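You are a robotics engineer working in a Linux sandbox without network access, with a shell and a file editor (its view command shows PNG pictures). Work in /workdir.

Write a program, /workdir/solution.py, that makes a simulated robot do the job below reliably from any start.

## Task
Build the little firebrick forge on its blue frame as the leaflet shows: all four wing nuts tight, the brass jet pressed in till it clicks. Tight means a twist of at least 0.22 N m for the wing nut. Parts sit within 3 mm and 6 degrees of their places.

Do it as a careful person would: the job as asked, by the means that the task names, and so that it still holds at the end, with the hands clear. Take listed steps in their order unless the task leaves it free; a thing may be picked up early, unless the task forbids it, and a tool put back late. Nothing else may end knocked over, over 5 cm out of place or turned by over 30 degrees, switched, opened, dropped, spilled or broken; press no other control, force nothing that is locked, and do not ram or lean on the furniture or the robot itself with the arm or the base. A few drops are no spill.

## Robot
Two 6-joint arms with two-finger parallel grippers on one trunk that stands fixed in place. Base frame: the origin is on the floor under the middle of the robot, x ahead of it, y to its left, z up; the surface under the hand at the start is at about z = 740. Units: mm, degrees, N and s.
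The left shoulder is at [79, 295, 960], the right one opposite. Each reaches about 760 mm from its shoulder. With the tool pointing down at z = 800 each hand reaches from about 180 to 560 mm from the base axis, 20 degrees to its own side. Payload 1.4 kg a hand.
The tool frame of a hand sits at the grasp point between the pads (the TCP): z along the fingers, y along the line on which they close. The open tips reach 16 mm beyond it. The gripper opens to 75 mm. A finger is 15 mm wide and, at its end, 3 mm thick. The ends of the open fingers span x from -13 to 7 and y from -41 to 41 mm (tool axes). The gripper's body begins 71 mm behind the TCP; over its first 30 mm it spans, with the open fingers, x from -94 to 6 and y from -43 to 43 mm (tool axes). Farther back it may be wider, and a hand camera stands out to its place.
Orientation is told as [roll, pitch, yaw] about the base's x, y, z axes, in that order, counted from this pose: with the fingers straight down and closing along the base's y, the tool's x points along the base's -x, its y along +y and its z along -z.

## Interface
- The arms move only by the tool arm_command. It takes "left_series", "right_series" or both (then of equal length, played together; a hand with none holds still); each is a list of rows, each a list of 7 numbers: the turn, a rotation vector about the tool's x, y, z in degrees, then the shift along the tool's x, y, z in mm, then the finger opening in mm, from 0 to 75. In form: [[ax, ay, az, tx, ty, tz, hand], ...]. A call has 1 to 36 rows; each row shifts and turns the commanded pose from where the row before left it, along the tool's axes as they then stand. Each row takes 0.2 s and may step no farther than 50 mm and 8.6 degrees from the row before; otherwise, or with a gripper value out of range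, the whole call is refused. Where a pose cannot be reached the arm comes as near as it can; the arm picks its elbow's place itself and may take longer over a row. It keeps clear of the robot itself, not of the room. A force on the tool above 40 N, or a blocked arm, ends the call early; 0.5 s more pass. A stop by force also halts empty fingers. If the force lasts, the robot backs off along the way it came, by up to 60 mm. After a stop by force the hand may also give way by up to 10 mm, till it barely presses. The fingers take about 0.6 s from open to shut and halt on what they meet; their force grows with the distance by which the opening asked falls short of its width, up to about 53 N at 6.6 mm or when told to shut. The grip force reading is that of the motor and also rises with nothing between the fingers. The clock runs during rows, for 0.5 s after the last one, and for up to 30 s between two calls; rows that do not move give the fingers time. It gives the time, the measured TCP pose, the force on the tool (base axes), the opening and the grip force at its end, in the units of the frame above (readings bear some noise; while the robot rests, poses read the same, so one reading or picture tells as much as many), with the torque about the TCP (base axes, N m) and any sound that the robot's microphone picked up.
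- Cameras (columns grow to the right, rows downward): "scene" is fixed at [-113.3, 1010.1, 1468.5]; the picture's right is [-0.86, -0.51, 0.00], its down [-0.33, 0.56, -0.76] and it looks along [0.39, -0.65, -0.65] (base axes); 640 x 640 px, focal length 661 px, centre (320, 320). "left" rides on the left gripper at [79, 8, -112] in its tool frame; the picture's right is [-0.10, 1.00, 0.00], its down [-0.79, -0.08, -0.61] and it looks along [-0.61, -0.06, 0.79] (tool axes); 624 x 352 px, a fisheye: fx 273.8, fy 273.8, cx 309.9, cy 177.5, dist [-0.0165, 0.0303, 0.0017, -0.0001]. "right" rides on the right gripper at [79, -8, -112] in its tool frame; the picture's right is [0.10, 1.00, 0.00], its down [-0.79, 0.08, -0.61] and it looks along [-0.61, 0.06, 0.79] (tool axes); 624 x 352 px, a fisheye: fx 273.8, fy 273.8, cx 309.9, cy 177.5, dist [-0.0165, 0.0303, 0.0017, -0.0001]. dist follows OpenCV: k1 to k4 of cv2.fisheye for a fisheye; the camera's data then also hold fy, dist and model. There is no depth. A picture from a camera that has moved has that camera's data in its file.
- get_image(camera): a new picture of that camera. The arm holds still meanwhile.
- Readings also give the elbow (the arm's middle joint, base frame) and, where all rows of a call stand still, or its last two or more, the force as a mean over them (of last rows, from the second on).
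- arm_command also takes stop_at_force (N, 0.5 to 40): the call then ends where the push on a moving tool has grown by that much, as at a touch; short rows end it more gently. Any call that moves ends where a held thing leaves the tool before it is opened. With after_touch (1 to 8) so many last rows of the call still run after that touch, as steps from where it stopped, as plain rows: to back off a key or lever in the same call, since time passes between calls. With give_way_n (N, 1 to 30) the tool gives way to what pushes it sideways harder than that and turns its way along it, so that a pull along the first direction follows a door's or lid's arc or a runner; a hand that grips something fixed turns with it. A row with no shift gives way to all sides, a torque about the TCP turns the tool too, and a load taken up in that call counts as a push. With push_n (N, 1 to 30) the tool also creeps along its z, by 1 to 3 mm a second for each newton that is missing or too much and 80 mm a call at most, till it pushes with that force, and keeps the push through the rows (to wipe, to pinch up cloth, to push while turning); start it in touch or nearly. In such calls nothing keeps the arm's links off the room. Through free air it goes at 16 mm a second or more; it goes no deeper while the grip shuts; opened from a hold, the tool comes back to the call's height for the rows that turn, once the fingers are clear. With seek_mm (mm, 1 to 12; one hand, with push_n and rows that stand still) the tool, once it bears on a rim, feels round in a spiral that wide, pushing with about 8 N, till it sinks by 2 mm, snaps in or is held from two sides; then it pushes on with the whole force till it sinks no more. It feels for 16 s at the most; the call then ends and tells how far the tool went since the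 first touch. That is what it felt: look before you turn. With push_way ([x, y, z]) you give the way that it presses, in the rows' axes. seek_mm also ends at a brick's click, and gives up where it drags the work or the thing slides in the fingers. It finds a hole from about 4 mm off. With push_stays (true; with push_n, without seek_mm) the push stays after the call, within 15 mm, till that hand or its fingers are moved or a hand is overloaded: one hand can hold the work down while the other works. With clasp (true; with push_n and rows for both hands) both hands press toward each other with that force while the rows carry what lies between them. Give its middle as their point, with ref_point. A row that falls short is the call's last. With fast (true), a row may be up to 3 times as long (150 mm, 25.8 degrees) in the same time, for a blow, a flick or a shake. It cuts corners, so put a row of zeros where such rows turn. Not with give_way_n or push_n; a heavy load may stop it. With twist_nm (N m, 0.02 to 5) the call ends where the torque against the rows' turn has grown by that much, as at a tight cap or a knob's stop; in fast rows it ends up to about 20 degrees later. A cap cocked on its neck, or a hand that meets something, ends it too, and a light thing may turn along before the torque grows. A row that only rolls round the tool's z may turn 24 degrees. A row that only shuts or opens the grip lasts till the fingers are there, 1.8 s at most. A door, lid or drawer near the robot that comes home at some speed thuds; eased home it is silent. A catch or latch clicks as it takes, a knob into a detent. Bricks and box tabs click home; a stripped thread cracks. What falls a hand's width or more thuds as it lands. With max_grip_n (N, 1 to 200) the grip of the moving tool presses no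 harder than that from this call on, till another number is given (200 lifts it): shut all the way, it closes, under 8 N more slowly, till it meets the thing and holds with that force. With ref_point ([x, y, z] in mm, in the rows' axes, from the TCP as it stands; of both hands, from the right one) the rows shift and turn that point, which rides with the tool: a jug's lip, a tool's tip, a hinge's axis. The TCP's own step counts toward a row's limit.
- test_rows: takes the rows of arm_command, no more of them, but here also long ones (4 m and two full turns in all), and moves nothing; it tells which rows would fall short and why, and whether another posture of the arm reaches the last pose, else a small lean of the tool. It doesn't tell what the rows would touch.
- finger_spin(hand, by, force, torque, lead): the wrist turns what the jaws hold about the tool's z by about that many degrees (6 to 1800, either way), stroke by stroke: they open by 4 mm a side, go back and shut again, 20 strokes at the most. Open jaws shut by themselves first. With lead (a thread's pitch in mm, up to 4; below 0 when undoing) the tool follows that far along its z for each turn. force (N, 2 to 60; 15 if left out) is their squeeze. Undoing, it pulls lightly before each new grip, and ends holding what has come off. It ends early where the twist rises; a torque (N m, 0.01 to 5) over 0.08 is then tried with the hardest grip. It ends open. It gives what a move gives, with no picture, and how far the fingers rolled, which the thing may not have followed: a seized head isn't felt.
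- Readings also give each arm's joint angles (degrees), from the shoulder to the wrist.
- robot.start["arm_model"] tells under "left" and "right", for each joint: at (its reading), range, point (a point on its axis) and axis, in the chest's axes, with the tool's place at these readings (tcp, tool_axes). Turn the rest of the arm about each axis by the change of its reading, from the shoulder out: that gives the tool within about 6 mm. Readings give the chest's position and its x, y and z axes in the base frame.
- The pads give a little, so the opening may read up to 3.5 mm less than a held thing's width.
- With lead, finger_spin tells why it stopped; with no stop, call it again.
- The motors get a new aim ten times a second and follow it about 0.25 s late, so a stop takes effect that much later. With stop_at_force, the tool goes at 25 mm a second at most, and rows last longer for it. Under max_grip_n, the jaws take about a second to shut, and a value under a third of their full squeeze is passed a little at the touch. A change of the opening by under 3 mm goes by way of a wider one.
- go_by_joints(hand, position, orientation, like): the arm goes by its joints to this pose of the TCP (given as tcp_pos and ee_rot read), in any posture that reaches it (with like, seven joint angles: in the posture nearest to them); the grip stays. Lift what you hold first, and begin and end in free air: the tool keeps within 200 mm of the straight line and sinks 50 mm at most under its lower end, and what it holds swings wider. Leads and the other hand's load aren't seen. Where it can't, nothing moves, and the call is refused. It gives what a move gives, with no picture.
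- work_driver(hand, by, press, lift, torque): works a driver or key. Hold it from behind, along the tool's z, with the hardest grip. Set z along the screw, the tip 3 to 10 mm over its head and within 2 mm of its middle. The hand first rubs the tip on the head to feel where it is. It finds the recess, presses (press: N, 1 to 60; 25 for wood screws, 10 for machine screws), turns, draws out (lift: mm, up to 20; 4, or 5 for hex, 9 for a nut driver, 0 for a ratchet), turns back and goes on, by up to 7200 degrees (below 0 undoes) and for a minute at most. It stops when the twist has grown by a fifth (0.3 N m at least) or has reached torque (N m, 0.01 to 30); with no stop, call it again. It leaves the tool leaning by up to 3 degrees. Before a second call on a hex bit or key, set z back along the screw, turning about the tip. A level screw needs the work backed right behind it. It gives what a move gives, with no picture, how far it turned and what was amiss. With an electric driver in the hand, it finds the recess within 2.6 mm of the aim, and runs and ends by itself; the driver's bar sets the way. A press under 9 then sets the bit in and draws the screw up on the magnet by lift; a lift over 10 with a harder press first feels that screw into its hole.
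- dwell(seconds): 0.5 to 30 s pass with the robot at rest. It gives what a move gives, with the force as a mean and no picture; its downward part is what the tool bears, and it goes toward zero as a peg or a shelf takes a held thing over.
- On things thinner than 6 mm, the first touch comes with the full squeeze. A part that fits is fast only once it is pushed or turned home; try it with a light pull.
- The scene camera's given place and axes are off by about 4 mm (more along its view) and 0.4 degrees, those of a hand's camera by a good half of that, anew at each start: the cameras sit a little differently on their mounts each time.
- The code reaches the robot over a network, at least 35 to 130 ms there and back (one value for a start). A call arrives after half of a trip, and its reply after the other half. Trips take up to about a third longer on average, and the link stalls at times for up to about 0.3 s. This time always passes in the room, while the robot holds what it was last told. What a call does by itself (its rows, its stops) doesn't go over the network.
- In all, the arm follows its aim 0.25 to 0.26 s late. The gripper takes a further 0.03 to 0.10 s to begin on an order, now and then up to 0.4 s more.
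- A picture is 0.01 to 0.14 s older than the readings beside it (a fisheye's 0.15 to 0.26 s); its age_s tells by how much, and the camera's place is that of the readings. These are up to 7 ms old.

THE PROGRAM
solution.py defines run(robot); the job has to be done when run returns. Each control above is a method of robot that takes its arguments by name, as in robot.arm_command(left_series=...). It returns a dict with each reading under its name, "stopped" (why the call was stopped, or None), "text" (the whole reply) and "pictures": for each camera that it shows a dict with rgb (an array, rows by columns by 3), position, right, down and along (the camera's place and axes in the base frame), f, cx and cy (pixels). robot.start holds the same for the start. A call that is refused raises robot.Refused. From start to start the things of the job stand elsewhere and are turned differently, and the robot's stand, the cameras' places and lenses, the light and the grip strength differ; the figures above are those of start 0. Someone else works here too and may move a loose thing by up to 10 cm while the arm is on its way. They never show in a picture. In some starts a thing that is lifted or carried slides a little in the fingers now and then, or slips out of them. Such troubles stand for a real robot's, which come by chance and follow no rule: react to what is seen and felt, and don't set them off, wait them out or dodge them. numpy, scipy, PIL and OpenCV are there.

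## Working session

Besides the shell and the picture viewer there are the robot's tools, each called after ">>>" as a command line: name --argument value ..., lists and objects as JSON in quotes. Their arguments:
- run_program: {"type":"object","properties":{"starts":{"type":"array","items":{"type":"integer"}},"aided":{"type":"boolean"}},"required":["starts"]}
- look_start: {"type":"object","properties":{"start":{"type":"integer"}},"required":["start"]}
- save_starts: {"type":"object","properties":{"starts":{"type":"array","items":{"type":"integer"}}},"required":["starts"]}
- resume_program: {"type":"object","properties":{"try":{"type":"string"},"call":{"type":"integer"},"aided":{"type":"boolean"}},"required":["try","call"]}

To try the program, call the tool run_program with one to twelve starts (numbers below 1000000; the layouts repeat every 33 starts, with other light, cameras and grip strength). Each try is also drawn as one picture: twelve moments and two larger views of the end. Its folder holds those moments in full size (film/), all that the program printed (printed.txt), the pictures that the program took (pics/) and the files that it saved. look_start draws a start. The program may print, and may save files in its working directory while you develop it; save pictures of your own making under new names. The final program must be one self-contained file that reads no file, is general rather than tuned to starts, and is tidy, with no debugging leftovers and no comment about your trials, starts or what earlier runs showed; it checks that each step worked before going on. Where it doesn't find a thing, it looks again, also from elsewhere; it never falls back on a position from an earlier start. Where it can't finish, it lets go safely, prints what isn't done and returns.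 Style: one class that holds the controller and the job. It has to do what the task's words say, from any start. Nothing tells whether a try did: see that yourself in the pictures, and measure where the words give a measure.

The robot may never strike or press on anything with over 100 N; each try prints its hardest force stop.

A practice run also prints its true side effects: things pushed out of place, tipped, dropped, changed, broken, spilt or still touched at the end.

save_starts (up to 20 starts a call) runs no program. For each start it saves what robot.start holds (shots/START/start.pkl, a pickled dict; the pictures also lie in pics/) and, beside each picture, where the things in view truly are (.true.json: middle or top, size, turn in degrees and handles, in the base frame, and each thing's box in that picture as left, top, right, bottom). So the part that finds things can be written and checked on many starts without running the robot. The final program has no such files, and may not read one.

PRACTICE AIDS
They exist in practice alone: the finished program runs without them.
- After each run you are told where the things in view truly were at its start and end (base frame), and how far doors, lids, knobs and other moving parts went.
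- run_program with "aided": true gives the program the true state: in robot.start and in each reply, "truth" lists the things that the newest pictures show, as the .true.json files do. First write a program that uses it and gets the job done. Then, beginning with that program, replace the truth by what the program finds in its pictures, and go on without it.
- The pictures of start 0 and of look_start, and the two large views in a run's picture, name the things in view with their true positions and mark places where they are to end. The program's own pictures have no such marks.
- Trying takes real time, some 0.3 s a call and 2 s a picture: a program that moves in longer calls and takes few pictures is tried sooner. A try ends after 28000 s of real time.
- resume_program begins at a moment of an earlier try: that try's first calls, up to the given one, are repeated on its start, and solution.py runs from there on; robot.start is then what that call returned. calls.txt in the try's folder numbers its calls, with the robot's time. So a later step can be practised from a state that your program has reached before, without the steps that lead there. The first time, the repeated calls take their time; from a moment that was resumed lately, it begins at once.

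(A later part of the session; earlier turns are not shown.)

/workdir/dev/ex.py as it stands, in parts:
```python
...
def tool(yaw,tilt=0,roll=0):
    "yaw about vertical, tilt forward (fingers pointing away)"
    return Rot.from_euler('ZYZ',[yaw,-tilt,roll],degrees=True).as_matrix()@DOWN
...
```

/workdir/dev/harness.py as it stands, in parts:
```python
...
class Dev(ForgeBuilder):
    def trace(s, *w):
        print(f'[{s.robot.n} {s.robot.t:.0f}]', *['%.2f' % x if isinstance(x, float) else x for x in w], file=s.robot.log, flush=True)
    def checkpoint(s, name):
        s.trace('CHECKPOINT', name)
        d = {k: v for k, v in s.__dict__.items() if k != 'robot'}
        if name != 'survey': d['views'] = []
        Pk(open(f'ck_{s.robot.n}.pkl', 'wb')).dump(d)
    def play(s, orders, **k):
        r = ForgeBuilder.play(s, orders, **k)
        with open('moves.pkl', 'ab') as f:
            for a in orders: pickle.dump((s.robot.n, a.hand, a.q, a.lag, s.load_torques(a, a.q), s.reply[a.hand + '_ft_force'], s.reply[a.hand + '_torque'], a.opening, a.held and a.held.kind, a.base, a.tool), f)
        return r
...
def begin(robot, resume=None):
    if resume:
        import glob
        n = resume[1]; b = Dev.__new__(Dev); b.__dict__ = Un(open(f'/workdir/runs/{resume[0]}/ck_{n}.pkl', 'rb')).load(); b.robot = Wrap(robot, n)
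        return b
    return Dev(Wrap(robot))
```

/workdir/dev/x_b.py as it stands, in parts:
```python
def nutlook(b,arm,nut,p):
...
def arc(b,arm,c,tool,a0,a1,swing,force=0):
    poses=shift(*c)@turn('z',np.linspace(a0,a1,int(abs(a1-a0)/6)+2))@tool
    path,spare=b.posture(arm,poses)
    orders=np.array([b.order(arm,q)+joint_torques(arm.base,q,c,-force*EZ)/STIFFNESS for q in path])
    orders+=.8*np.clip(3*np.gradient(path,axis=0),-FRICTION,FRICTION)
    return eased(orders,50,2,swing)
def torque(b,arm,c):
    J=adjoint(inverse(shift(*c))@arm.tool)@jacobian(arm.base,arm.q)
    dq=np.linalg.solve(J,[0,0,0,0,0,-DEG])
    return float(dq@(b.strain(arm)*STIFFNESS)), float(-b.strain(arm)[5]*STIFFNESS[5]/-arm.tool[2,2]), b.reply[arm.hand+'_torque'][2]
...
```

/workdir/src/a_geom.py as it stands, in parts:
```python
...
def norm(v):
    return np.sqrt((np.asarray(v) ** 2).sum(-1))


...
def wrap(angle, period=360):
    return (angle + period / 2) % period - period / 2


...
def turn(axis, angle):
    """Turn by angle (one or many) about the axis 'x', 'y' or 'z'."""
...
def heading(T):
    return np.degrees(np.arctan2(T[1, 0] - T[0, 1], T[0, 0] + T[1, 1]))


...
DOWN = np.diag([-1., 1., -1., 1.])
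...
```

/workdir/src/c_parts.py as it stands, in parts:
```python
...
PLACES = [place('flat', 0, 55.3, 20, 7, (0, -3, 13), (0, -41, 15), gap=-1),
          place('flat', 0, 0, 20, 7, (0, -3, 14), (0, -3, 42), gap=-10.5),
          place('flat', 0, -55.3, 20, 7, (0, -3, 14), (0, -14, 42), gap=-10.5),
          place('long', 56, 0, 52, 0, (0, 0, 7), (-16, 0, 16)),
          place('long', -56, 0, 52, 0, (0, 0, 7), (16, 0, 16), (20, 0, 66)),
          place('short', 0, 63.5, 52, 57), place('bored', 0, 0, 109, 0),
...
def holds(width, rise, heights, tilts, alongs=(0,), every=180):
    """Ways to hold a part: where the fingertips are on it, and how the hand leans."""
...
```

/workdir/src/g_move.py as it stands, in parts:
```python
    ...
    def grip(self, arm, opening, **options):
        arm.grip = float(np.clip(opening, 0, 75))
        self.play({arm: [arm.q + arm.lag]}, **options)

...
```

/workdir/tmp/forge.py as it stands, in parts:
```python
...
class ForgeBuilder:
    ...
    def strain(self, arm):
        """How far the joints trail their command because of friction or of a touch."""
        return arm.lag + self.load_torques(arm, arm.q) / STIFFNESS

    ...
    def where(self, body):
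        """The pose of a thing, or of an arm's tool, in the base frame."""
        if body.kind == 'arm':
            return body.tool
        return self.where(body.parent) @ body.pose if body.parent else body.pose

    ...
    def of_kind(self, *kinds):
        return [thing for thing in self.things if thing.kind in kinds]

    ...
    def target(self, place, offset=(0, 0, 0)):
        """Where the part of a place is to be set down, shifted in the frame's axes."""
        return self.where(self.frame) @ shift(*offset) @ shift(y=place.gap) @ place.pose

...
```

```bash
cd /workdir; cat src/h_plan.py src/i_handle.py
```

```text
    # ------------------------------------------------------------ choosing holds

    def merits(self, arm, tools, way, opening, obstacles, least=1.5, leeway=1.):
        """How good each tool pose is to come down to by this way; -inf if it won't do."""
        stack = way[:, None] @ tools
        q, spare = self.posture(arm, stack)
        spare, room = spare.min(0), np.full(len(tools), 9.)
        for poses in stack:
            live = (spare > leeway) & (room > least)
            if live.any():
                room[live] = np.minimum(room[live], self.clearance(arm, poses[live], opening,
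                                                                   obstacles, far=9.))
        merit = (room + .3 * np.minimum(spare, 12)
                 - (q[0, :, 4] / 35) ** 2 - (q[0, :, 5] / 110) ** 2)
        return np.where((spare > leeway) & (room > least), merit, -np.inf)

    def options(self, arm, kind, pose, way, slack, but=(), wanted=True, more=()):
        """For each hold of a part at this pose, the merit and the tool pose of the best heading."""
        hold = HOLDS[kind]
        tools = (pose @ hold.headings)[:, None] @ hold.poses
        wanted = np.broadcast_to(wanted, tools.shape[:2])
        merit = np.full(tools.shape[:2], -np.inf)
        merit[wanted] = self.merits(arm, tools[wanted], way, hold.width + slack,
                                    [*self.obstacles(arm, but, partner=False), *more])
        return merit.max(0), tools[merit.argmax(0), np.arange(len(hold.poses))]

    def pickups(self, arm, thing, wanted=True, but=(), more=()):
        return self.options(arm, thing.kind, self.where(thing), HOLDS[thing.kind].way, 14,
                            [thing, *but], wanted, more)

    def askew(self, arm, thing, but=()):
        """Like pickups, for a far brick that the closing fingers have to turn their way."""
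        hold, form, pose = HOLDS[thing.kind], SHAPES[thing.kind], self.where(thing)
        tips = apply(hold.poses, FINGERTIP[None])[:, 0]
        obstacles = self.obstacles(arm, [thing, *but], partner=False)
        angles = np.tile([10, 20, 28, 35, 42, -10, -20, -28, -35, -42], 2)[:, None]
        turned = (pose @ turn('z', np.repeat([0, 180], 10)[:, None]) @ shift(*tips.T)
                  @ turn('z', angles) @ shift(*-tips.T))
        tools = turned @ hold.poses
        merit = self.merits(arm, tools.reshape(-1, 4, 4), hold.way, 75, obstacles + [(form, pose)])
        live = np.flatnonzero(merit > -np.inf)
        for other in obstacles[2:]:
            merit[live[gaps(form, turned.reshape(-1, 4, 4)[live], *other, 3.) < 2]] -= 50
        merit = merit.reshape(len(angles), -1) - np.abs(angles) / 5
        return merit.max(0), tools[merit.argmax(0), np.arange(len(tips))]

    def free_spots(self, thing, arms, reserved):
        """Free poses on the table for a thing, those that suit these arms best first."""
        form = SHAPES[thing.kind]
        x, y, yaw = np.mgrid[self.table.front + 30:640:25, -520:600:25,
                             0:form.period or 1:30].reshape(3, -1)
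        poses = shift(x, y, TABLE_Z) @ turn('z', yaw)
        cost = norm(poses[:, :2, 3] - self.where(thing)[:2, 3]) / 250
        for arm in arms:
            out = poses[:, :2, 3] - arm.base[:2]
            radial = np.abs((unit(out) * poses[:, :2, 0]).sum(1))
            cost += ((norm(out) - 350) / 90) ** 2 - radial * bool(form.period)
        cost[self.table_margin(apply(poses, form.hull[:8])).min(1) < 15] = np.inf
        cost[y < self.table.right + 100] = np.inf
        others = [(SHAPES[t.kind], self.where(t)) for t in self.things if t is not thing]
        for other, pose in others + reserved:
            live = np.flatnonzero(cost < 12)
            room = gaps(form, poses[live], other, pose, 70.)
            cost[live] += np.where(room < 20, np.inf, (70 - room) / 70 * other.high[2] / 80)
        while cost.min() < 12:
            best = cost.argmin()
            yield poses[best]
            cost[np.hypot(x - x[best], y - y[best]) + np.abs(yaw - yaw[best]) < 45] = np.inf

    def choose_site(self):
        """Where to build so that both hands reach: the pose, and the things that are in the way."""
        start = self.where(self.frame)
        yaw = heading(start) - np.clip(wrap(heading(start), 90), -26, 26)
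        farthest = 400 + 25 * np.sin(yaw * DEG) ** 2
        x, y = np.mgrid[max(self.table.front + 100, 350):farthest + 21:10, -40:81:10].reshape(2, -1)
        sites = shift(x, y, TABLE_Z) @ turn('z', yaw)
        cost = (norm(sites[:, :2, 3] - start[:2, 3]) / 300 + (y / 60) ** 4
                + (np.maximum(x - farthest + 20, 0) / 35) ** 2)
        sweeps = np.array([[start @ motion(step_between(start, site) * part)
                            for part in np.linspace(.15, 1, 7)] for site in sites])
        blocked = {}
        for thing in self.things:
            if thing is not self.frame:
                room = gaps(FORGE, sweeps.reshape(-1, 4, 4), SHAPES[thing.kind],
                            self.where(thing), 40.).reshape(len(sites), -1)
                blocked[thing] = room.min(1) < 9
                fixed = thing.kind in ('rest', 'pipe', 'leaflet')
                cost += blocked[thing] * (100 if fixed else 1) + fixed * (40 - room[:, -1]) / 20
        best = cost.argmin()
        return sweeps[best], [thing for thing in blocked if blocked[thing][best]]

    def stud_holds(self, site):
        """For each hand a tool pose, in the frame's axes, on one of two opposite studs."""
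        hold, start, found = HOLDS['stud'], self.where(self.frame), {}
        for arm, stud in itertools.product(self.arms, STUDS):
            tools = ((shift(*stud) @ hold.headings)[:, None] @ hold.poses).reshape(-1, 4, 4)
            merit = np.tile(hold.merits, len(hold.headings))
            for pose in (start, site):
                obstacles = self.obstacles(arm, [self.frame], False) + [(SHAPES['frame'], pose)]
                merit = merit + self.merits(arm, pose @ tools, hold.way, 36, obstacles)
            found[arm, stud] = merit.max(), tools[merit.argmax()]
        pairs = [{arm: found[arm, (arm.side * x, arm.side * y)] for arm in self.arms}
                 for x, y in STUDS if apply(site, np.array([x, y, 0]))[1] > site[1, 3]]
        best = max(pairs, key=lambda pair: sum(merit for merit, _ in pair.values()))
        if min(merit for merit, _ in best.values()) == -np.inf:
            raise Setback('the frame is out of reach')
        return {arm: tool for arm, (_, tool) in best.items()}

    # ------------------------------------------------------------ picking up and putting down

    def check_grip(self, arm):
        thing = arm.held
        if arm.opening < HOLDS[thing.kind].width - 5:
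            arm.held, arm.burden = None, 0.
            self.attach(thing, None)
            thing.misses = 9
            raise Setback(f'the {thing.kind} is not in the hand')

    def pick(self, arm, thing, tool, opening):
        """Takes a thing, with the hand at the tool pose, and lifts it."""
        hold = HOLDS[thing.kind]
        grasp = inverse(self.where(thing)) @ tool
        self.trace('PICK', thing.kind, arm.hand, tool[:3, 3], 'tilt %.0f' % (180 - lean(tool)), apply(grasp, FINGERTIP), self.posture(arm, tool)[0])
        arm.grip = arm.opening = min(opening, 75)
        self.reach(arm, shift(z=hold.rise) @ tool)
        if not self.observe(arm, thing) or norm((self.where(thing) @ grasp - tool)[:3, 3]) > 10:
            thing.misses += 2
            raise Setback(f'the {thing.kind} is not where it was')
        self.settle(arm, shift(z=hold.rise - 4) @ self.where(thing) @ grasp, 2.5, height=6, twist=3)
        self.glide(arm, shift(z=1) @ self.where(thing) @ grasp)
        if SHAPES[thing.kind].radius < 50 or thing.kind == 'bar':
            self.observe(arm, thing, SHOVE / 9)
        self.settle(arm, self.where(thing) @ grasp, 1 + SHAPES[thing.kind].radius / 50)
        self.grip(arm, 0)
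        self.attach(thing, arm)
        self.square_up(thing)
        arm.held = thing
        self.trace('  grip', arm.opening)
        self.check_grip(arm)
        self.glide(arm, shift(z=hold.rise) @ arm.tool)
        self.inspect(arm, SLIP / 4)

    def square_up(self, thing):
        """Allows for the closing fingers having centred a thing and turned it their way."""
        pose, pad = thing.pose, shift(*FINGERTIP)
        spin = np.cross(pose[:3, 2], pose[:3, 2] * (1, 0, 1))
        if thing.kind != 'nut' and SHAPES[thing.kind].period:
            spin = np.arcsin(np.cross(pose[:3, 1], EY)) * np.sign(pose[1, 1])
        pose = pad @ motion(np.r_[0, 0, 0, spin]) @ inverse(pad) @ pose
        thing.pose = shift(y=-apply(pose, SHAPES[thing.kind].centre)[1]) @ pose

    def inspect(self, arm, doubt=SLIP / 16):
        """Checks that the hand still holds its thing, and sees how."""
        self.check_grip(arm)
        before = arm.held.pose
        seen = self.observe(arm, arm.held, doubt)
        d = step_between(before, arm.held.pose)
        self.trace('  inhand', d[:3], d[3:] / DEG)
        return seen

    def aligned(self, thing, target):
        """The target pose, turned as the thing's symmetry allows to be nearest to the thing."""
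        yaw = heading(inverse(target) @ self.where(thing))
        if thing.kind == 'nut' or not SHAPES[thing.kind].period:
            return target @ turn('z', yaw)
        return target @ turn('z', yaw - wrap(yaw, 180))

    def misfit(self, thing, target):
        """How far a thing is off the target, in mm and degrees, in the target's axes."""
        goal = self.aligned(thing, target)
        step = step_between(goal, self.where(thing)).reshape(2, 3) @ (inverse(target) @ goal)[:3, :3].T
        return step[0], step[1] / DEG

    def tool_for(self, arm, target, up=0.):
        return shift(z=up) @ self.aligned(arm.held, target) @ inverse(arm.held.pose)

    def bring(self, arm, target, way):
        """Carries the held thing to the top of a way that leads down to the target."""
        hold = HOLDS[arm.held.kind]
        headings = HOLDS['stud'].headings if arm.held.kind == 'nut' else hold.headings
        tools = target @ headings @ inverse(arm.held.pose)
        merit = self.merits(arm, tools, way, hold.width + 4, self.obstacles(arm, (), False), -1.5, -1)
        if merit.max() == -np.inf:
            raise Setback(f'the {arm.held.kind} sits badly in the hand')
        self.trace('BRING', target[:3, 3], merit.max(), self.posture(arm, tools[merit.argmax()])[0])
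        self.reach(arm, way[-1] @ tools[merit.argmax()])
        self.inspect(arm, SLIP / 4)

    def hover(self, arm, target, up, within, height=1.3):
        """Holds the thing that far above the target."""
        goal, form = self.tool_for(arm, target, up), SHAPES[arm.held.kind]
        if norm(step_between(arm.tool, goal) * (1, 1, 1, 100, 100, 100)) > 7:
            self.glide(arm, goal)
        self.settle(arm, goal, within, arm.held.pose[:3, 3], height, within / form.high[0] / DEG)

    def sink(self, arm, target, heights, force):
        """Takes the thing to these heights above the target in turn, and presses it down."""
        poses = [arm.tool] + [self.tool_for(arm, target, up) for up in heights]
        rows = [row for start, goal in zip(poses, poses[1:])
                for row in self.straight_rows(arm, goal, 9., start=start)]
        foot = self.where(arm.held)[:3, 3]
        press = joint_torques(arm.base, arm.q, foot, -force * EZ) / STIFFNESS
        self.play({arm: [*rows, rows[-1] + press / 2, rows[-1] + press]})
        self.inspect(arm)

    def release(self, arm, slack, parent=None):
        """Lets the held thing go where it stands and draws the hand up."""
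        thing, hold = arm.held, HOLDS[arm.held.kind]
        self.play({arm: [arm.q + arm.lag / 2, arm.q]})
        self.attach(thing, parent)
        arm.held = None
        self.grip(arm, arm.opening + slack)
        self.glide(arm, shift(z=hold.rise) @ arm.tool, 10.)
        return self.observe(arm, thing, spread(1.5, 1, 1.5, 1.5))

    def set_down(self, arm, spot):
        thing = arm.held
        self.bring(arm, spot, course(25 * EZ))
        self.hover(arm, spot, 4, 3, 2.5)
        self.sink(arm, spot, [-1.5], 1.5)
        self.release(arm, 14)
        self.level(thing, TABLE_Z)

    def level(self, thing, z):
        """Takes in that a thing stands flat at this height, unless it is seen not to."""
        pose = self.where(thing)
        if lean(pose) < 5 and abs(pose[2, 3] - z) < 3:
            step = step_between(pose, shift(*pose[:2, 3], z) @ turn('z', heading(pose)))
            information = np.diag([0, 0, 25, 1e5, 1e5, 0])
            self.unsettle(thing, spread(.1, .3, .5, 0))
            self.learn(self.gain(thing), information, information @ step)

    def park(self, thing, wanted=None, sweep=()):
        """Moves a thing to a free spot, if it can; wanted tells each arm's holds to be allowed."""
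        hold = HOLDS[thing.kind]
        reserved = [(FORGE, pose) for pose in (self.where(self.frame), *sweep)]
        wanted = wanted or dict.fromkeys(self.arms, hold.merits > -2)
        for search, opening in ((self.pickups, hold.width + 14), (self.askew, 75)):
            found = {arm: search(arm, thing) for arm in self.arms}
            for arm in sorted(self.arms, key=lambda arm: -(found[arm][0] + hold.merits).max()):
                merit, tools = found[arm]
                if merit.max() == -np.inf:
                    continue
                taker = arm if wanted[arm].any() else self.other(arm)
                for spot in itertools.islice(self.free_spots(thing, {arm, taker}, reserved), 24):
                    total = merit + hold.merits + self.options(
                        arm, thing.kind, spot, hold.way, 14, [thing], merit > -np.inf)[0]
                    if total.max() > -np.inf and -np.inf < self.options(
                            taker, thing.kind, spot, hold.way, 20, [thing], wanted[taker],
                            reserved[-1:])[0].max():
                        self.trace('PARK', thing.kind, spot[:2, 3], total.max())
                        self.pick(arm, thing, tools[total.argmax()], opening)
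                        self.set_down(arm, spot)
                        return True
        return False

    def loose(self, *kinds):
        """The parts, of these kinds or of all, that are not built in."""
        return [thing for thing in self.of_kind(*kinds or HOLDS) if thing not in self.built]

    def plan_fetch(self, kind, target, way, but=()):
        """The best merit, arm, part and tool pose for a place, and the holds that suit the place."""
        hold, plans, wanted = HOLDS[kind], [(-np.inf, None, None, None)], {}
        for arm in self.arms:
            there = self.options(arm, kind, target, way, 4, but)[0] + hold.merits
            wanted[arm] = there > -np.inf
            for thing in self.loose(kind):
                merit, tools = self.pickups(arm, thing, wanted[arm], but)
                merit += there + self.whim * self.dice.normal(size=len(merit))
                plans.append((merit.max(), arm, thing, tools[merit.argmax()]))
        return *max(plans, key=lambda plan: plan[0]), wanted

    def make_way(self, kind, target, way, wanted):
        """Moves a part that cannot be fetched as it lies, or else a thing that hinders that."""
        parts = sorted(self.loose(kind), key=lambda thing: self.where(thing)[0, 3])
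        if np.any([*wanted.values()]) and any(self.park(part, wanted) for part in parts):
            return True
        spots = np.array([target, *map(self.where, parts)])[:, :2, 3]
        others = sorted(self.loose(), key=lambda thing: norm(
            self.where(thing)[:2, 3] - spots).min() - SHAPES[thing.kind].radius / 2)
        for hindrances in [[other] for other in others[:6]] + [others[:3], others[:5]]:
            if (self.plan_fetch(kind, target, way, hindrances)[0] > -np.inf or any(
                    self.askew(arm, part, hindrances)[0].max() > self.askew(arm, part)[0].max() + 99
                    for arm in self.arms for part in parts)):
                if any(self.park(other, sweep=[self.where(other), self.where(self.frame)])
                       for other in hindrances):
                    return True
        return False

    def fetch(self, kind, target, way):
        """Gets a loose part of this kind into a hand that can put it at the target."""
        for _ in range(5):
            merit, arm, thing, tool, wanted = self.plan_fetch(kind, target, way)
            self.trace('FETCH', kind, merit, [int(wanted[arm].sum()) for arm in self.arms])
            if merit > -np.inf:
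                self.pick(arm, thing, tool, HOLDS[kind].width + 14)
                return arm
            if not self.make_way(kind, target, way, wanted):
                break
        raise Setback(f'no way to bring a {kind} to its place')
```

```bash
cd /workdir; cat src/j_job.py; cat dev/harness.py dev/mk.py dev/x_a.py dev/x_b.py dev/x_tw.py dev/ed.py dev/lg.sh
```

```text
    # ------------------------------------------------------------ the job

    def cramped(self, site):
        """The parts that would be hard to get at once the forge stands at this site."""
        return [thing for thing in self.loose()
                if norm(self.where(thing)[:2, 3] - site[:2, 3]) < 270
                and all(self.pickups(arm, thing, but=self.things, more=[(FORGE, site)])[0].max()
                        == -np.inf for arm in self.arms)]

    def prepare_site(self):
        """Clears a site that both hands reach, and takes the frame there."""
        sweep, in_the_way = self.choose_site()
        self.trace('SITE', sweep[-1][:2, 3], heading(sweep[-1]), [t.kind for t in in_the_way])
        off, spin = self.misfit(self.frame, sweep[-1])
        if norm(off) > 15 or abs(spin[2]) > 12:
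            waiting = sorted({*in_the_way, *self.cramped(sweep[-1])},
                             key=lambda thing: (-SHAPES[thing.kind].high[2], thing.slots[0]))
            for _ in range(2):
                waiting = [thing for thing in waiting if not self.park(thing, sweep=sweep[::3])]
            if not set(waiting) & set(in_the_way):
                self.move_frame(sweep[-1])
        for thing in self.cramped(self.where(self.frame)):
            self.park(thing)

    def move_frame(self, site):
        """Carries the frame to the site by two opposite studs."""
        tools, rise = self.stud_holds(site), shift(z=HOLDS['stud'].rise)
        self.checkpoint('frame')
        for arm, go in zip(self.arms, (self.reach, lambda arm, goal: self.travel({arm: goal}))):
            arm.grip = arm.opening = 36
            go(arm, rise @ self.where(self.frame) @ tools[arm])
            if not self.observe(arm, self.frame, SHOVE / 9):
                raise Setback('the frame is not where it was')
        self.carry(tools, self.where(self.frame), 0)
        for arm in self.arms:
            self.settle(arm, self.where(self.frame) @ tools[arm], 1.5, height=3, twist=3)
            arm.grip = 0
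        self.play({arm: [arm.q + arm.lag] for arm in self.arms})
        self.trace('  grip', [arm.opening for arm in self.arms])
        goal = self.where(self.frame)
        if min(arm.opening for arm in self.arms) > 4:
            for goal, up, share in ((goal, 14, .5), (site, 14, .5), (site, -2, .4), (site, 0, 0)):
                self.carry(tools, shift(z=up) @ goal, share)
        for arm in self.arms:
            arm.grip = 36
        self.play({arm: [arm.q] * 3 for arm in self.arms})
        self.carry(tools, rise @ goal, 0)
        self.put(self.frame, goal, spread(5, .05, .03, 3))
        if not all([self.observe(arm, self.frame, None) for arm in self.arms]):
            self.frame.misses = 9
            raise Setback('the frame did not get to its place')
        self.trace('  frame off', *self.misfit(self.frame, goal))

    def carry(self, tools, pose, share):
        """Moves both hands to their holds on the frame at this pose, bearing a share of it."""
        count = max(len(line(arm.tool, pose @ tools[arm], 12.)) for arm in self.arms) + 3
        for arm in self.arms:
            arm.burden = share * SHAPES['frame'].weight
        self.play({arm: self.straight_rows(arm, pose @ tools[arm], 30., count) for arm in self.arms})
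        self.trace('  carry', *[(arm.tool - pose @ tools[arm])[:3, 3] for arm in self.arms], [arm.opening for arm in self.arms])

    def target(self, place, offset=(0, 0, 0)):
        """Where the part of a place is to be set down, shifted in the frame's axes."""
        return self.where(self.frame) @ shift(*offset) @ shift(y=place.gap) @ place.pose

    def seat(self, arm, place):
        """Lowers the held part onto its place, aiming anew for as long as it lands beside it."""
        trim, yaw, half = np.zeros(2), 0., SHAPES[place.kind].high[0]
        for attempt in range(24):
            probe = bool(place.depth) * .3 * attempt ** .5 * turn('z', 137.5 * attempt)[:2, 0]
            target = self.target(place) @ shift(*(trim + probe)) @ turn('z', yaw)
            self.sink(arm, target, [place.depth + 6, place.depth - 3], 1.5)
            off, spin = self.misfit(arm.held, self.target(place))
            self.trace('  peck', trim + probe, '->', off, spin, self.strain(arm))
            trim = np.clip(trim - .6 * (off[:2] - probe), -6, 6)
            yaw = np.clip(yaw - .6 * spin[2], -2, 2)
            if 1.5 < off[2] < place.depth - 2:
                self.sink(arm, self.target(place), [-2], 3)
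                off, spin = self.misfit(arm.held, self.target(place))
                self.trace('  sunk', off, spin, self.strain(arm))
            slack = np.array([1.2 + bool(place.depth), 2.5 if place.gap else 1.2]) + attempt / 12
            if (off[2] + half * abs(spin[1]) * DEG < 4.5 and all(np.abs(off[:2]) < slack)
                    and abs(spin[2]) * DEG * half < slack[0]):
                return
        raise Setback(f'the {place.kind} does not go into its place')

    def push_home(self, arm, place):
        """Pushes the last brick, and those in its way, home with the back of a finger."""
        hold, thing, side = HOLDS['push'], self.built[-1], np.sign(place.gap)
        row = sorted(self.row(place), key=lambda brick: -side * brick.pose[1, 3])

        def still_to_go():
            return side * (thing.pose[1, 3] - place.pose[1, 3])

        inward = -side * self.where(self.frame)[:3, 1]
        back = -inward * (still_to_go() + 7)
        way = course(back, back + hold.rise * EZ)
        end = self.target(place, (0, side * 33 - place.gap, 0))
        plans = [(arm, *self.options(arm, 'push', end, way, 0, row)) for arm in (arm, self.other(arm))]
        arm, merit, tools = max(plans, key=lambda plan: (plan[1] + hold.merits).max() + 4 * (plan[0] is arm))
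        if merit.max() == -np.inf:
            raise Setback('no room to push the brick home')
        tool, arm.grip = tools[(merit + hold.merits).argmax()], 0
        self.reach(arm, way[-1] @ tool)
        self.observe(arm, thing, SHOVE / 9)
        self.glide(arm, shift(*back) @ tool)
        self.settle(arm, shift(*back) @ tool, 2.5, height=2, twist=1)
        rows, force = self.straight_rows(arm, shift(*-inward) @ tool, 6.), 0.
        per_newton = joint_torques(arm.base, arm.q, tool[:3, 3], inward) / STIFFNESS
        give = inward @ arm.tool[:3, :3] @ jacobian(arm.base, arm.q)[:3] @ per_newton
        for _ in range(12):
            self.play({arm: rows + force * per_newton})
            reached = side * apply(inverse(self.where(self.frame)), arm.tool[:3, 3])[1] + 22
            for brick in row:
                reached = min(reached - 55, side * brick.pose[1, 3])
                self.unsettle(brick, SHOVE / 9)
                brick.pose = shift(y=side * reached - brick.pose[1, 3]) @ brick.pose
            self.observe(arm, thing, None)
            self.trace('  pushed', force, give, thing.pose[:3, 3], heading(thing.pose), (arm.tool - tool)[:3, 3])
            force, rows = force + (still_to_go() + .2) / give, rows[-1:]
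            if still_to_go() < .8 or force > 3 * len(row):
                break
        self.glide(arm, shift(*-8 * inward) @ tool, 6.)
        self.glide(arm, shift(z=hold.rise) @ arm.tool)
        self.observe(arm, thing, SHOVE / 9)
        self.trace('  row', *[brick.pose[:3, 3] for brick in row])

    def row(self, place):
        """The bricks that lie in the layer of a place, the farthest from it first."""
        return sorted((brick for brick in self.built if abs(brick.pose[2, 3] - place.pose[2, 3]) < 5),
                      key=lambda brick: -abs(brick.pose[1, 3] - place.pose[1, 3]))

    def fit(self, place):
        last_of_row = place.gap and place not in PLACES[:2]
        if place.gap and self.row(place):
            beside = self.row(place)[-1].pose[1, 3] + np.sign(place.gap) * 55 - place.pose[1, 3]
            place = Record(**{**vars(place), 'gap': place.gap + beside})
        way = course(*place.entry @ self.where(self.frame)[:3, :3].T)
        arm = self.fetch(place.kind, self.target(place), way)
        thing = arm.held
        self.bring(arm, self.target(place), way)
        self.checkpoint('held ' + place.kind)
        for corner in place.entry[::-1] if len(place.entry) > 1 else ():
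            self.hover(arm, self.target(place, corner), 0, 2.5, 4)
        self.seat(arm, place)
        self.release(arm, 4.5, self.frame)
        self.level(thing, TABLE_Z + place.pose[2, 3])
        self.built.append(thing)
        if last_of_row:
            self.push_home(arm, place)
        self.trace('DONE', place.kind, *self.misfit(thing, self.where(self.frame) @ place.pose))


# ================= development harness
import pickle, time, traceback, sys
np.set_printoptions(precision=1, suppress=True, linewidth=200)
class Wrap:
    def __init__(s, robot, n=0):
        s.r, s.n, s.start, s.Refused, s.t = robot, n, robot.start, robot.Refused, 0
        s.log = open('log.txt', 'w'); s.truth = {}
    def __getattr__(s, name):
        def call(**kw):
            s.n += 1
            r = getattr(s.r, name)(**kw)
            s.t = r.get('time', s.t)
            if r.get('truth'): s.truth = r['truth']
            extra = {k: v for k, v in r.items() if not k.startswith(('left_', 'right_', 'left joints', 'right joints', 'chest', 'time', 'text', 'truth', 'pictures', 'taken', 'stopped', 'age'))}
            if extra: print(f'[{s.n} {s.t:.0f}]', name, extra, file=s.log, flush=True)
            return r
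        return call
class Pk(pickle.Pickler):
    def persistent_id(s, o):
        if o is Record: return 'R'
        for k, f in enumerate(FORMS):
            if o is f: return k
class Un(pickle.Unpickler):
    def persistent_load(s, k): return Record if k == 'R' else FORMS[k]
FORMS = [PALM, CAMERA_ARM, *FINGERS.values(), *ARM_LINKS]
KIND = {'forge frame':'frame','flat firebrick':'flat','bored firebrick':'bored','long firebrick':'long','short firebrick':'short','clamp bar':'bar','burner nozzle':'nozzle','burner pipe':'pipe','air bell':'bell','wing nut':'nut','burner rest':'rest'}
class Dev(ForgeBuilder):
    def trace(s, *w):
        print(f'[{s.robot.n} {s.robot.t:.0f}]', *['%.2f' % x if isinstance(x, float) else x for x in w], file=s.robot.log, flush=True)
    def checkpoint(s, name):
        s.trace('CHECKPOINT', name)
        d = {k: v for k, v in s.__dict__.items() if k != 'robot'}
        if name != 'survey': d['views'] = []
        Pk(open(f'ck_{s.robot.n}.pkl', 'wb')).dump(d)
    def play(s, orders, **k):
        r = ForgeBuilder.play(s, orders, **k)
        with open('moves.pkl', 'ab') as f:
            for a in orders: pickle.dump((s.robot.n, a.hand, a.q, a.lag, s.load_torques(a, a.q), s.reply[a.hand + '_ft_force'], s.reply[a.hand + '_torque'], a.opening, a.held and a.held.kind, a.base, a.tool), f)
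        return r
    def look(s, arm):
        v = ForgeBuilder.look(s, arm); v.n = s.robot.n
        return v
    def sight_all(s, view, *a, **k):
        r = ForgeBuilder.sight_all(s, view, *a, **k)
        s.place_view(view)
        with open('seen.pkl', 'ab') as f:
            pickle.dump((view.n, view.arm.hand, view.camera, view.arm.tool, view.arm.opening, [(t.kind, s.where(t)) for t in s.things], view.arm.q, view.arm.lag, view.arm.errors), f)
        return r
def begin(robot, resume=None):
    if resume:
        import glob
        n = resume[1]; b = Dev.__new__(Dev); b.__dict__ = Un(open(f'/workdir/runs/{resume[0]}/ck_{n}.pkl', 'rb')).load(); b.robot = Wrap(robot, n)
        return b
    return Dev(Wrap(robot))
# usage: mk.py script.py  -> solution.py = src + harness + script
import sys,glob
s=''.join(open(f).read() for f in sorted(glob.glob('/workdir/src/*.py')))+open('/workdir/dev/harness.py').read()+open(sys.argv[1]).read()
compile(s,'solution.py','exec'); open('/workdir/solution.py','w').write(s)
def run(robot):
    b=begin(robot); b.survey(); b.checkpoint('survey')
    try:
        b.prepare_site()
        for p in PLACES[:11]:
            b.checkpoint(p.kind); b.fit(p)
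        b.checkpoint('end')
    except Exception as e:
        traceback.print_exc(limit=-2,file=b.robot.log); b.robot.log.flush()
        print('setback',e,len(b.built))
def nutlook(b,arm,nut,p):
    view=b.look(arm); b.things.remove(nut); b.sight_all(view); b.things.append(nut)
    before=b.remember(); res=[]
    for yaw in range(0,180,20):
        b.put(nut,shift(*p.pose[:2,3],nut.pose[2,3])@turn('z',yaw),spread(.4,1.5,.5,10),b.frame)
        f=b.sight(view,nut)
        res.append((f.met if f else 0,wrap(heading(nut.pose),180),nut.pose[2,3],f and f.count,b.remember())); b.recall(before)
    res.sort(key=lambda r:-r[0]); b.recall(res[0][-1]); b.sight_all(view)
    b.trace('nut',*['%.2f %.0f %.1f %s|'%r[:4] for r in res[:2]])

def arc(b,arm,c,tool,a0,a1,swing,force=0):
    poses=shift(*c)@turn('z',np.linspace(a0,a1,int(abs(a1-a0)/6)+2))@tool
    path,spare=b.posture(arm,poses)
    orders=np.array([b.order(arm,q)+joint_torques(arm.base,q,c,-force*EZ)/STIFFNESS for q in path])
    orders+=.8*np.clip(3*np.gradient(path,axis=0),-FRICTION,FRICTION)
    return eased(orders,50,2,swing)
def torque(b,arm,c):
    J=adjoint(inverse(shift(*c))@arm.tool)@jacobian(arm.base,arm.q)
    dq=np.linalg.solve(J,[0,0,0,0,0,-DEG])
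    return float(dq@(b.strain(arm)*STIFFNESS)), float(-b.strain(arm)[5]*STIFFNESS[5]/-arm.tool[2,2]), b.reply[arm.hand+'_torque'][2]
def run(robot):
    b=begin(robot,('027_start9',384)); arm,R=b.arms
    try:
        p=min(PLACES[11:15],key=lambda p:norm(b.target(p)[:2,3]-(360,-82))); nut=arm.held; c=b.target(p)[:3,3]
        bearing=np.degrees(np.arctan2(*(c-arm.base)[1::-1])); tool=turn('z',bearing)@holds(14,32,(2.5,),(22,)).poses[0]
        b.attach(nut,b.frame); arm.held=None; a=-70
        for k in range(20):
            c=b.target(p)[:3,3]+max(nut.pose[2,3]-151.5,0)*EZ
            b.grip(arm,50); b.play({arm:arc(b,arm,c,tool,a,60,24)},fast=True); nutlook(b,arm,nut,p)
            b.checkpoint('open')
            b.grip(arm,0,max_grip_n=20); o=arm.opening
            ok=b.play({arm:arc(b,arm,c,tool,60,-60,8 if nut.pose[2,3]>153 else 4)},twist_nm=.15); a=wrap(heading(arm.tool@DOWN)-bearing)
            b.trace('stroke',o,arm.opening,a,b.strain(arm),*torque(b,arm,c))
            if not ok: break
        b.checkpoint('run')
    except Exception as e:
        traceback.print_exc(limit=-2,file=b.robot.log); b.robot.log.flush()
def nutlook(b,arm,nut,p):
    view=b.look(arm); b.things.remove(nut); b.sight_all(view); b.things.append(nut)
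    before=b.remember(); res=[]
    for yaw in range(0,180,20):
        b.put(nut,shift(*p.pose[:2,3],nut.pose[2,3])@turn('z',yaw),spread(.4,1.5,.5,10),b.frame)
        f=b.sight(view,nut)
        res.append((f.met if f else 0,wrap(heading(nut.pose),180),nut.pose[2,3],f and f.count,b.remember())); b.recall(before)
    res.sort(key=lambda r:-r[0]); b.recall(res[0][-1]); b.sight_all(view)
    b.trace('nut',*['%.2f %.0f %.1f %s|'%r[:4] for r in res[:2]])

def arc(b,arm,c,tool,a0,a1,swing,force=0):
    poses=shift(*c)@turn('z',np.linspace(a0,a1,int(abs(a1-a0)/6)+2))@tool
    path,spare=b.posture(arm,poses)
    orders=np.array([b.order(arm,q)+joint_torques(arm.base,q,c,-force*EZ)/STIFFNESS for q in path])
    orders+=.8*np.clip(3*np.gradient(path,axis=0),-FRICTION,FRICTION)
    return eased(orders,50,2,swing)
def torque(b,arm,c):
    J=adjoint(inverse(shift(*c))@arm.tool)@jacobian(arm.base,arm.q)
    dq=np.linalg.solve(J,[0,0,0,0,0,-DEG])
    return float(dq@(b.strain(arm)*STIFFNESS)), float(-b.strain(arm)[5]*STIFFNESS[5]/-arm.tool[2,2]), b.reply[arm.hand+'_torque'][2]
# tiny editing helper
def rep(f, a, b, n=1):
    f = '/workdir/src/' + f if '/' not in f else f
    s = open(f).read()
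    assert s.count(a) == n, (f, s.count(a), a[:70])
    open(f, 'w').write(s.replace(a, b))
def between(f, a, z, b):
    f = '/workdir/src/' + f if '/' not in f else f
    s = open(f).read()
    assert s.count(a) == 1, (f, s.count(a), a[:70])
    i = s.index(a); j = s.index(z, i + 1) if z else len(s)
    open(f, 'w').write(s[:i] + b + s[j:])
# lg.sh RUN [from-pattern] : condensed log
grep -v -e candidate -e confirm -e ' see ' /workdir/runs/$1/log.txt | sed -n "/${2:-.}/,\$p" | sed -e 's/  */ /g; s/\[ /[/g; s/ \]/]/g; s/-0\. /0 /g; s/\. / /g; s/\.\]/]/g' | cut -c1-200
```

```bash
cd /workdir
cat dev/x_tw.py > dev/x_b.py; cat >> dev/x_b.py <<'E'
def run(robot):
    b=begin(robot,('029_start9',469)); arm,R=b.arms
    try:
        p=min(PLACES[11:15],key=lambda p:norm(b.target(p)[:2,3]-(360,-82))); c=b.target(p)[:3,3]
        nut=min(b.of_kind('nut'),key=lambda t:norm(b.where(t)[:3,3]-c))
        bearing=np.degrees(np.arctan2(*(c-arm.base)[1::-1])); tool=turn('z',bearing)@holds(14,32,(3.5,),(22,)).poses[0]
        a=31.
        b.trace('start',wrap(heading(arm.tool@DOWN)-bearing),arm.opening,b.strain(arm),*torque(b,arm,c))
        b.grip(arm,0,max_grip_n=200)
        for k in range(30):
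            b.play({arm:arc(b,arm,c,tool,a,a-3,8)}); a-=3
            t=torque(b,arm,c)
            b.trace('step',a,wrap(heading(arm.tool@DOWN)-bearing),arm.opening,b.strain(arm),*t)
            if t[1]>1.6 or t[1]<-1.6: break
        b.checkpoint('tight')
        b.play({arm:[arm.q+arm.lag/2,arm.q]}); b.grip(arm,50); nutlook(b,arm,nut,p)
    except Exception as e:
        traceback.print_exc(limit=-2,file=b.robot.log); b.robot.log.flush()
E
python dev/mk.py dev/x_b.py
```

```text
(no output)
```

>>> resume_program --try "029_start9" --call 469

```text
start 9: the program ran to its end; ended at 801 s after 34 calls; force stops 0; side effects: none; picture: runs/030_start9/film.png
truly, at the start (base frame, mm): forge frame middle [451.0, 1.0, 822.0], turned -79.0 degrees; flat firebrick middle [291.0, 186.0, 756.0], turned -3.0 degrees; flat firebrick middle [490.0, 171.0, 756.0], turned -2.0 degrees; flat firebrick middle [301.0, 264.0, 756.0], turned 2.0 degrees; flat firebrick middle [504.0, 285.0, 756.0], turned 0.0 degrees; flat firebrick middle [300.0, 412.0, 756.0], turned 169.0 degrees; bored firebrick middle [476.0, 367.0, 756.0], turned 9.0 degrees; long firebrick middle [470.0, -145.0, 768.0], turned -91.0 degrees; clamp bar middle [233.0, -34.0, 745.0], turned -88.0 degrees; long firebrick middle [504.0, -231.0, 768.0], turned -87.0 degrees; clamp bar middle [298.0, 41.0, 745.0], turned -86.0 degrees; short firebrick middle [653.0, -301.0, 768.0], turned -179.0 degrees; burner nozzle middle [264.0, -398.0, 763.0], turned -7.0 degrees; burner pipe middle [324.0, -298.0, 796.0], turned -111.0 degrees; air bell middle [468.0, -413.0, 765.0], turned 94.0 degrees; wing nut middle [308.0, -142.0, 749.0], turned 107.0 degrees
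truly, at the end (base frame, mm): forge frame middle [415.0, 1.0, 822.0], turned -89.0 degrees; flat firebrick middle [360.0, 2.0, 865.0], turned -91.0 degrees; flat firebrick middle [359.0, 1.0, 776.0], turned -90.0 degrees; flat firebrick middle [414.0, 2.0, 776.0], turned -90.0 degrees; flat firebrick middle [469.0, 3.0, 776.0], turned -90.0 degrees; flat firebrick middle [472.0, -1.0, 865.0], turned 91.0 degrees; bored firebrick middle [415.0, 1.0, 865.0], turned -91.0 degrees; long firebrick middle [414.0, -55.0, 820.0], turned -90.0 degrees; clamp bar middle [470.0, 1.0, 886.0], turned -89.0 degrees; long firebrick middle [414.0, 56.0, 820.0], turned -89.0 degrees; clamp bar middle [359.0, 1.0, 887.0], turned -90.0 degrees; burner nozzle middle [264.0, -398.0, 763.0], turned -7.0 degrees; burner pipe middle [324.0, -298.0, 796.0], turned -111.0 degrees; air bell middle [468.0, -413.0, 765.0], turned 94.0 degrees; wing nut middle [360.0, -81.0, 899.0], turned 170.0 degrees; wing nut middle [489.0, -337.0, 749.0], turned 137.0 degrees
```

```bash
cd /workdir; sh dev/lg.sh 030_start9; ls runs/030_start9 runs/030_start9/*/ | head -40
```

```text
[469 0] start 30.93 36.30 [0 -0.1 0.2 -0.1 0 0] 0.11 -0.00 -0.05
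[471 768] step 28.00 30.33 35.70 [0.4 -0.9 0.4 -0.7 -1.7 -2.4] 1.07 0.45 0.34
[472 769] step 25.00 26.99 35.70 [0.2 -1.1 0.8 -1.1 -1.1 -2] 1.11 0.37 0.15
[473 770] step 22.00 22.83 35.70 [0.1 -1 0.6 -0.7 -0.7 -0.9] 0.65 0.17 0.15
[474 772] step 19.00 19.61 35.70 [0.1 -0.8 0.4 -0.6 -0.6 -0.7] 0.46 0.13 0.11
[475 772] step 16.00 16.99 35.70 [0.2 -0.9 0.8 -0.9 -0.9 -1.1] 0.64 0.20 0.07
[476 774] step 13.00 14.00 35.70 [0.1 -1 1.1 -1.3 -0.7 -1] 0.67 0.19 0.16
[477 774] step 10.00 10.74 35.70 [0.1 -0.8 1 -1.2 -0.7 -0.8] 0.50 0.15 0.12
[478 776] step 7.00 8.08 35.70 [0.1 -0.9 1.2 -1.3 -0.8 -1.1] 0.51 0.20 0.10
[479 777] step 4.00 4.88 35.70 [0.1 -0.9 1.3 -1.4 -0.8 -0.9] 0.41 0.17 0.13
[480 778] step 1.00 2.06 35.70 [0.1 -0.8 1.3 -1.4 -0.8 -1] 0.36 0.20 0.16
[481 779] step -2.00 -0.61 35.70 [0.1 -0.7 1.1 -1.3 -1 -1.3] 0.34 0.24 0.25
[482 780] step -5.00 -3.47 35.70 [0.2 -0.6 0.9 -1 -1.1 -1.5] 0.32 0.27 0.15
[483 781] step -8.00 -6.26 35.70 [0.2 -0.4 0.5 -0.7 -1.2 -1.6] 0.32 0.30 0.28
[484 782] step -11.00 -9.10 35.70 [0.2 -0.2 0.3 -0.5 -1.2 -1.7] 0.35 0.33 0.26
[485 783] step -14.00 -12.25 35.70 [0.2 0 0.1 -0.3 -1.2 -1.6] 0.34 0.30 0.28
[486 784] step -17.00 -14.72 35.70 [0.2 0.3 -0.3 0.1 -1.3 -2.1] 0.53 0.39 0.30
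[487 785] step -20.00 -17.77 35.70 [0.2 0.1 0.2 -0.4 -1.4 -2.1] 0.39 0.39 0.30
[488 786] step -23.00 -20.49 35.70 [0.2 0.4 -0.2 0.1 -1.3 -2.3] 0.59 0.42 0.42
[489 787] step -26.00 -23.47 35.70 [0.2 0.4 0.1 -0.2 -1.4 -2.3] 0.51 0.43 0.39
[490 788] step -29.00 -26.29 35.70 [0.2 0.3 0.1 -0.2 -1.4 -2.4] 0.49 0.45 0.51
[491 789] step -32.00 -28.62 35.70 [0.2 0.7 -0.5 0.5 -1.5 -3] 0.99 0.57 0.46
[492 790] step -35.00 -31.62 35.70 [0.2 0.5 -0.2 0.3 -1.4 -3] 0.85 0.57 0.58
[493 791] step -38.00 -34.83 35.70 [0.2 0.4 -0.1 0.1 -1.4 -2.9] 0.74 0.54 0.50
[494 792] step -41.00 -37.42 35.70 [0.1 0.3 0.2 -0.1 -1.3 -3.2] 0.61 0.59 0.53
[495 793] step -44.00 -40.32 35.70 [-0.1 0.2 0.2 0 -0.6 -3.1] 0.56 0.58 0.51
[496 794] step -47.00 -42.82 35.50 [-0.1 0 0.5 -0.1 -0.4 -3.5] 0.34 0.66 0.49
[497 795] step -50.00 -45.39 35.50 [-0.1 0.2 0.2 0.2 -0.4 -4] 0.79 0.75 0.47
[498 796] step -53.00 -48.29 35.50 [0 0.4 -0.2 0.6 -0.4 -4.2] 1.28 0.78 0.57
[499 797] step -56.00 -51.34 35.30 [-0.1 0.3 0 0.4 -0.4 -4.1] 0.98 0.76 0.65
[500 798] step -59.00 -53.98 35.50 [-0.1 -0.2 0.8 -0.3 -0.4 -4.3] 0.07 0.80 0.58
[500 798] CHECKPOINT tight
[503 800] nut 0.59 -3 150.4 153| 0.58 85 150.6 193|
runs/030_start9:
calls.txt
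ck_500.pkl
film
film.png
log.txt
moves.pkl
pics
printed.txt
seen.pkl
solution.py

runs/030_start9/film/:
00_545s.png
01_575s.png
02_575s.png
03_610s.png
04_647s.png
05_647s.png
06_687s.png
07_687s.png
08_724s.png
09_763s.png
10_763s.png
11_801s.png

runs/030_start9/pics/:
557_left.json
557_left.png
```

```bash
cd /workdir; cat dev/x_tw.py > dev/x_b.py; cat >> dev/x_b.py <<'E'
def run(robot):
    b=begin(robot,('030_start9',500)); arm,R=b.arms
    try:
        p=min(PLACES[11:15],key=lambda p:norm(b.target(p)[:2,3]-(360,-82))); c=b.target(p)[:3,3]
        nut=min(b.of_kind('nut'),key=lambda t:norm(b.where(t)[:3,3]-c))
        bearing=np.degrees(np.arctan2(*(c-arm.base)[1::-1])); tool=turn('z',bearing)@holds(14,32,(3.5,),(22,)).poses[0]
        b.play({arm:[arm.q+arm.lag/2,arm.q]}); b.grip(arm,50); 
        b.play({arm:arc(b,arm,c,tool,-54,60,24)},fast=True); nutlook(b,arm,nut,p)
        b.grip(arm,0,max_grip_n=200); a=60
        for k in range(20):
            b.play({arm:arc(b,arm,c,tool,a,a-6,8)}); a-=6
            t=torque(b,arm,c)
            b.trace('step',a,wrap(heading(arm.tool@DOWN)-bearing),arm.opening,b.strain(arm),*t)
            if t[1]>1.9 or t[1]<-1.6: break
        b.checkpoint('tight')
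        b.play({arm:[arm.q+arm.lag/2,arm.q]}); b.grip(arm,50); nutlook(b,arm,nut,p)
    except Exception as e:
        traceback.print_exc(limit=-2,file=b.robot.log); b.robot.log.flush()
E
python dev/mk.py dev/x_b.py
```

```text
(no output)
```

>>> resume_program --try "030_start9" --call 500

```text
start 9: the program ran to its end; ended at 831 s after 28 calls; force stops 0; side effects: none; picture: runs/031_start9/film.png
truly, at the start (base frame, mm): forge frame middle [451.0, 1.0, 822.0], turned -79.0 degrees; flat firebrick middle [291.0, 186.0, 756.0], turned -3.0 degrees; flat firebrick middle [490.0, 171.0, 756.0], turned -2.0 degrees; flat firebrick middle [301.0, 264.0, 756.0], turned 2.0 degrees; flat firebrick middle [504.0, 285.0, 756.0], turned 0.0 degrees; flat firebrick middle [300.0, 412.0, 756.0], turned 169.0 degrees; bored firebrick middle [476.0, 367.0, 756.0], turned 9.0 degrees; long firebrick middle [470.0, -145.0, 768.0], turned -91.0 degrees; clamp bar middle [233.0, -34.0, 745.0], turned -88.0 degrees; long firebrick middle [504.0, -231.0, 768.0], turned -87.0 degrees; clamp bar middle [298.0, 41.0, 745.0], turned -86.0 degrees; short firebrick middle [653.0, -301.0, 768.0], turned -179.0 degrees; burner nozzle middle [264.0, -398.0, 763.0], turned -7.0 degrees; burner pipe middle [324.0, -298.0, 796.0], turned -111.0 degrees; air bell middle [468.0, -413.0, 765.0], turned 94.0 degrees; wing nut middle [308.0, -142.0, 749.0], turned 107.0 degrees
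truly, at the end (base frame, mm): forge frame middle [415.0, 1.0, 822.0], turned -90.0 degrees; flat firebrick middle [360.0, 2.0, 865.0], turned -91.0 degrees; flat firebrick middle [359.0, 2.0, 776.0], turned -90.0 degrees; flat firebrick middle [414.0, 2.0, 776.0], turned -90.0 degrees; flat firebrick middle [470.0, 3.0, 776.0], turned -90.0 degrees; flat firebrick middle [472.0, -1.0, 865.0], turned 91.0 degrees; bored firebrick middle [415.0, 1.0, 865.0], turned -91.0 degrees; long firebrick middle [414.0, -55.0, 820.0], turned -90.0 degrees; clamp bar middle [470.0, 1.0, 886.0], turned -89.0 degrees; long firebrick middle [414.0, 56.0, 820.0], turned -89.0 degrees; clamp bar middle [359.0, 1.0, 887.0], turned -90.0 degrees; burner nozzle middle [264.0, -398.0, 763.0], turned -7.0 degrees; burner pipe middle [324.0, -298.0, 796.0], turned -111.0 degrees; air bell middle [468.0, -413.0, 765.0], turned 94.0 degrees; wing nut middle [360.0, -81.0, 899.0], turned 114.0 degrees; wing nut middle [489.0, -337.0, 749.0], turned 137.0 degrees
```

```bash
cd /workdir; sh dev/lg.sh 031_start9; python dev/ov.py 031_start9 1.5 1 504 -504
```

```text
[504 803] nut 0.73 83 150.7 176| 0.73 86 150.7 153|
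[506 806] step 54 54.94 13.70 [0 -1.5 1.9 -1.8 -0.5 -1.1] 2.70 0.21 0.14
[507 807] step 48 48.64 13.10 [0.1 -1.3 1.4 -1.5 -0.5 -0.8] 1.88 0.15 0.09
[508 808] step 42 42.96 12.70 [0 -1.1 1.4 -1.6 -0.6 -1] 1.67 0.20 0.18
[509 810] step 36 38.49 12.50 [0 -1.3 1.8 -2.1 -0.6 -2.3] 2.05 0.44 0.31
[510 811] step 30 33.48 12.70 [0.1 -1.3 1.7 -2.1 -0.9 -3.2] 2.02 0.61 0.44
[511 812] step 24 27.41 12.90 [0 -0.9 1.2 -1.7 -0.6 -3.1] 1.39 0.58 0.45
[512 813] step 18 20.59 12.90 [0.1 -0.6 0.9 -1.3 -0.7 -2.4] 0.94 0.45 0.39
[513 814] step 12 15.91 13.10 [0.1 -0.7 1.3 -1.7 -1.2 -3.5] 1.18 0.66 0.61
[514 816] step 6 11.42 13.10 [0.3 -0.6 1.4 -1.9 -2.3 -4.8] 1.44 0.91 0.81
[515 817] step 0 5.55 13.30 [0.4 -0.4 1.2 -1.7 -2.5 -4.9] 1.28 0.92 0.93
[516 818] step -6 -0.00 13.50 [0.6 -0.2 0.8 -1.1 -3 -5.3] 1.23 1.00 0.98
[517 819] step -12 -6.03 14.20 [0.6 0.2 0.2 -0.5 -3.1 -5.4] 1.17 1.01 0.98
[518 820] step -18 -12.11 15.00 [0.8 0.2 0.6 -0.6 -3.3 -5.4] 1.14 1.01 1.05
[519 822] step -24 -17.55 15.20 [0.7 0.4 0.5 -0.4 -3.3 -5.9] 1.20 1.10 1.10
[520 823] step -30 -23.06 15.20 [0.7 0.5 0.5 -0.2 -3.3 -6.3] 1.28 1.18 1.19
[521 824] step -36 -28.66 15.20 [0.7 0.7 0.1 0.2 -3.3 -6.7] 1.51 1.25 1.17
[522 825] step -42 -34.81 15.40 [0.7 0.4 0.6 -0.2 -3.2 -6.6] 1.22 1.23 1.20
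[523 826] step -48 -40.01 15.40 [0.5 0.6 0.3 0.2 -2.7 -7.3] 1.51 1.36 1.43
[524 828] step -54 -45.18 15.40 [0.5 0.7 0.1 0.6 -2.7 -8.1] 1.96 1.51 1.44
[525 829] step -60 -50.78 15.60 [0.5 0.6 0.4 0.5 -2.5 -8.5] 1.79 1.59 1.49
[525 829] CHECKPOINT tight
[528 831] nut 0.66 22 153.0 199| 0.64 17 150.9 173|Traceback (most recent call last):
  File "/workdir/dev/ov.py", line 25, in <module>
    R=[show(sys.argv[1],abs(int(n)),int(sys.argv[2]),int(n)<0) for n in sys.argv[4:]]
                                    ~~~^^^^^^^^^^^^^
ValueError: invalid literal for int() with base 10: '1.5'
```

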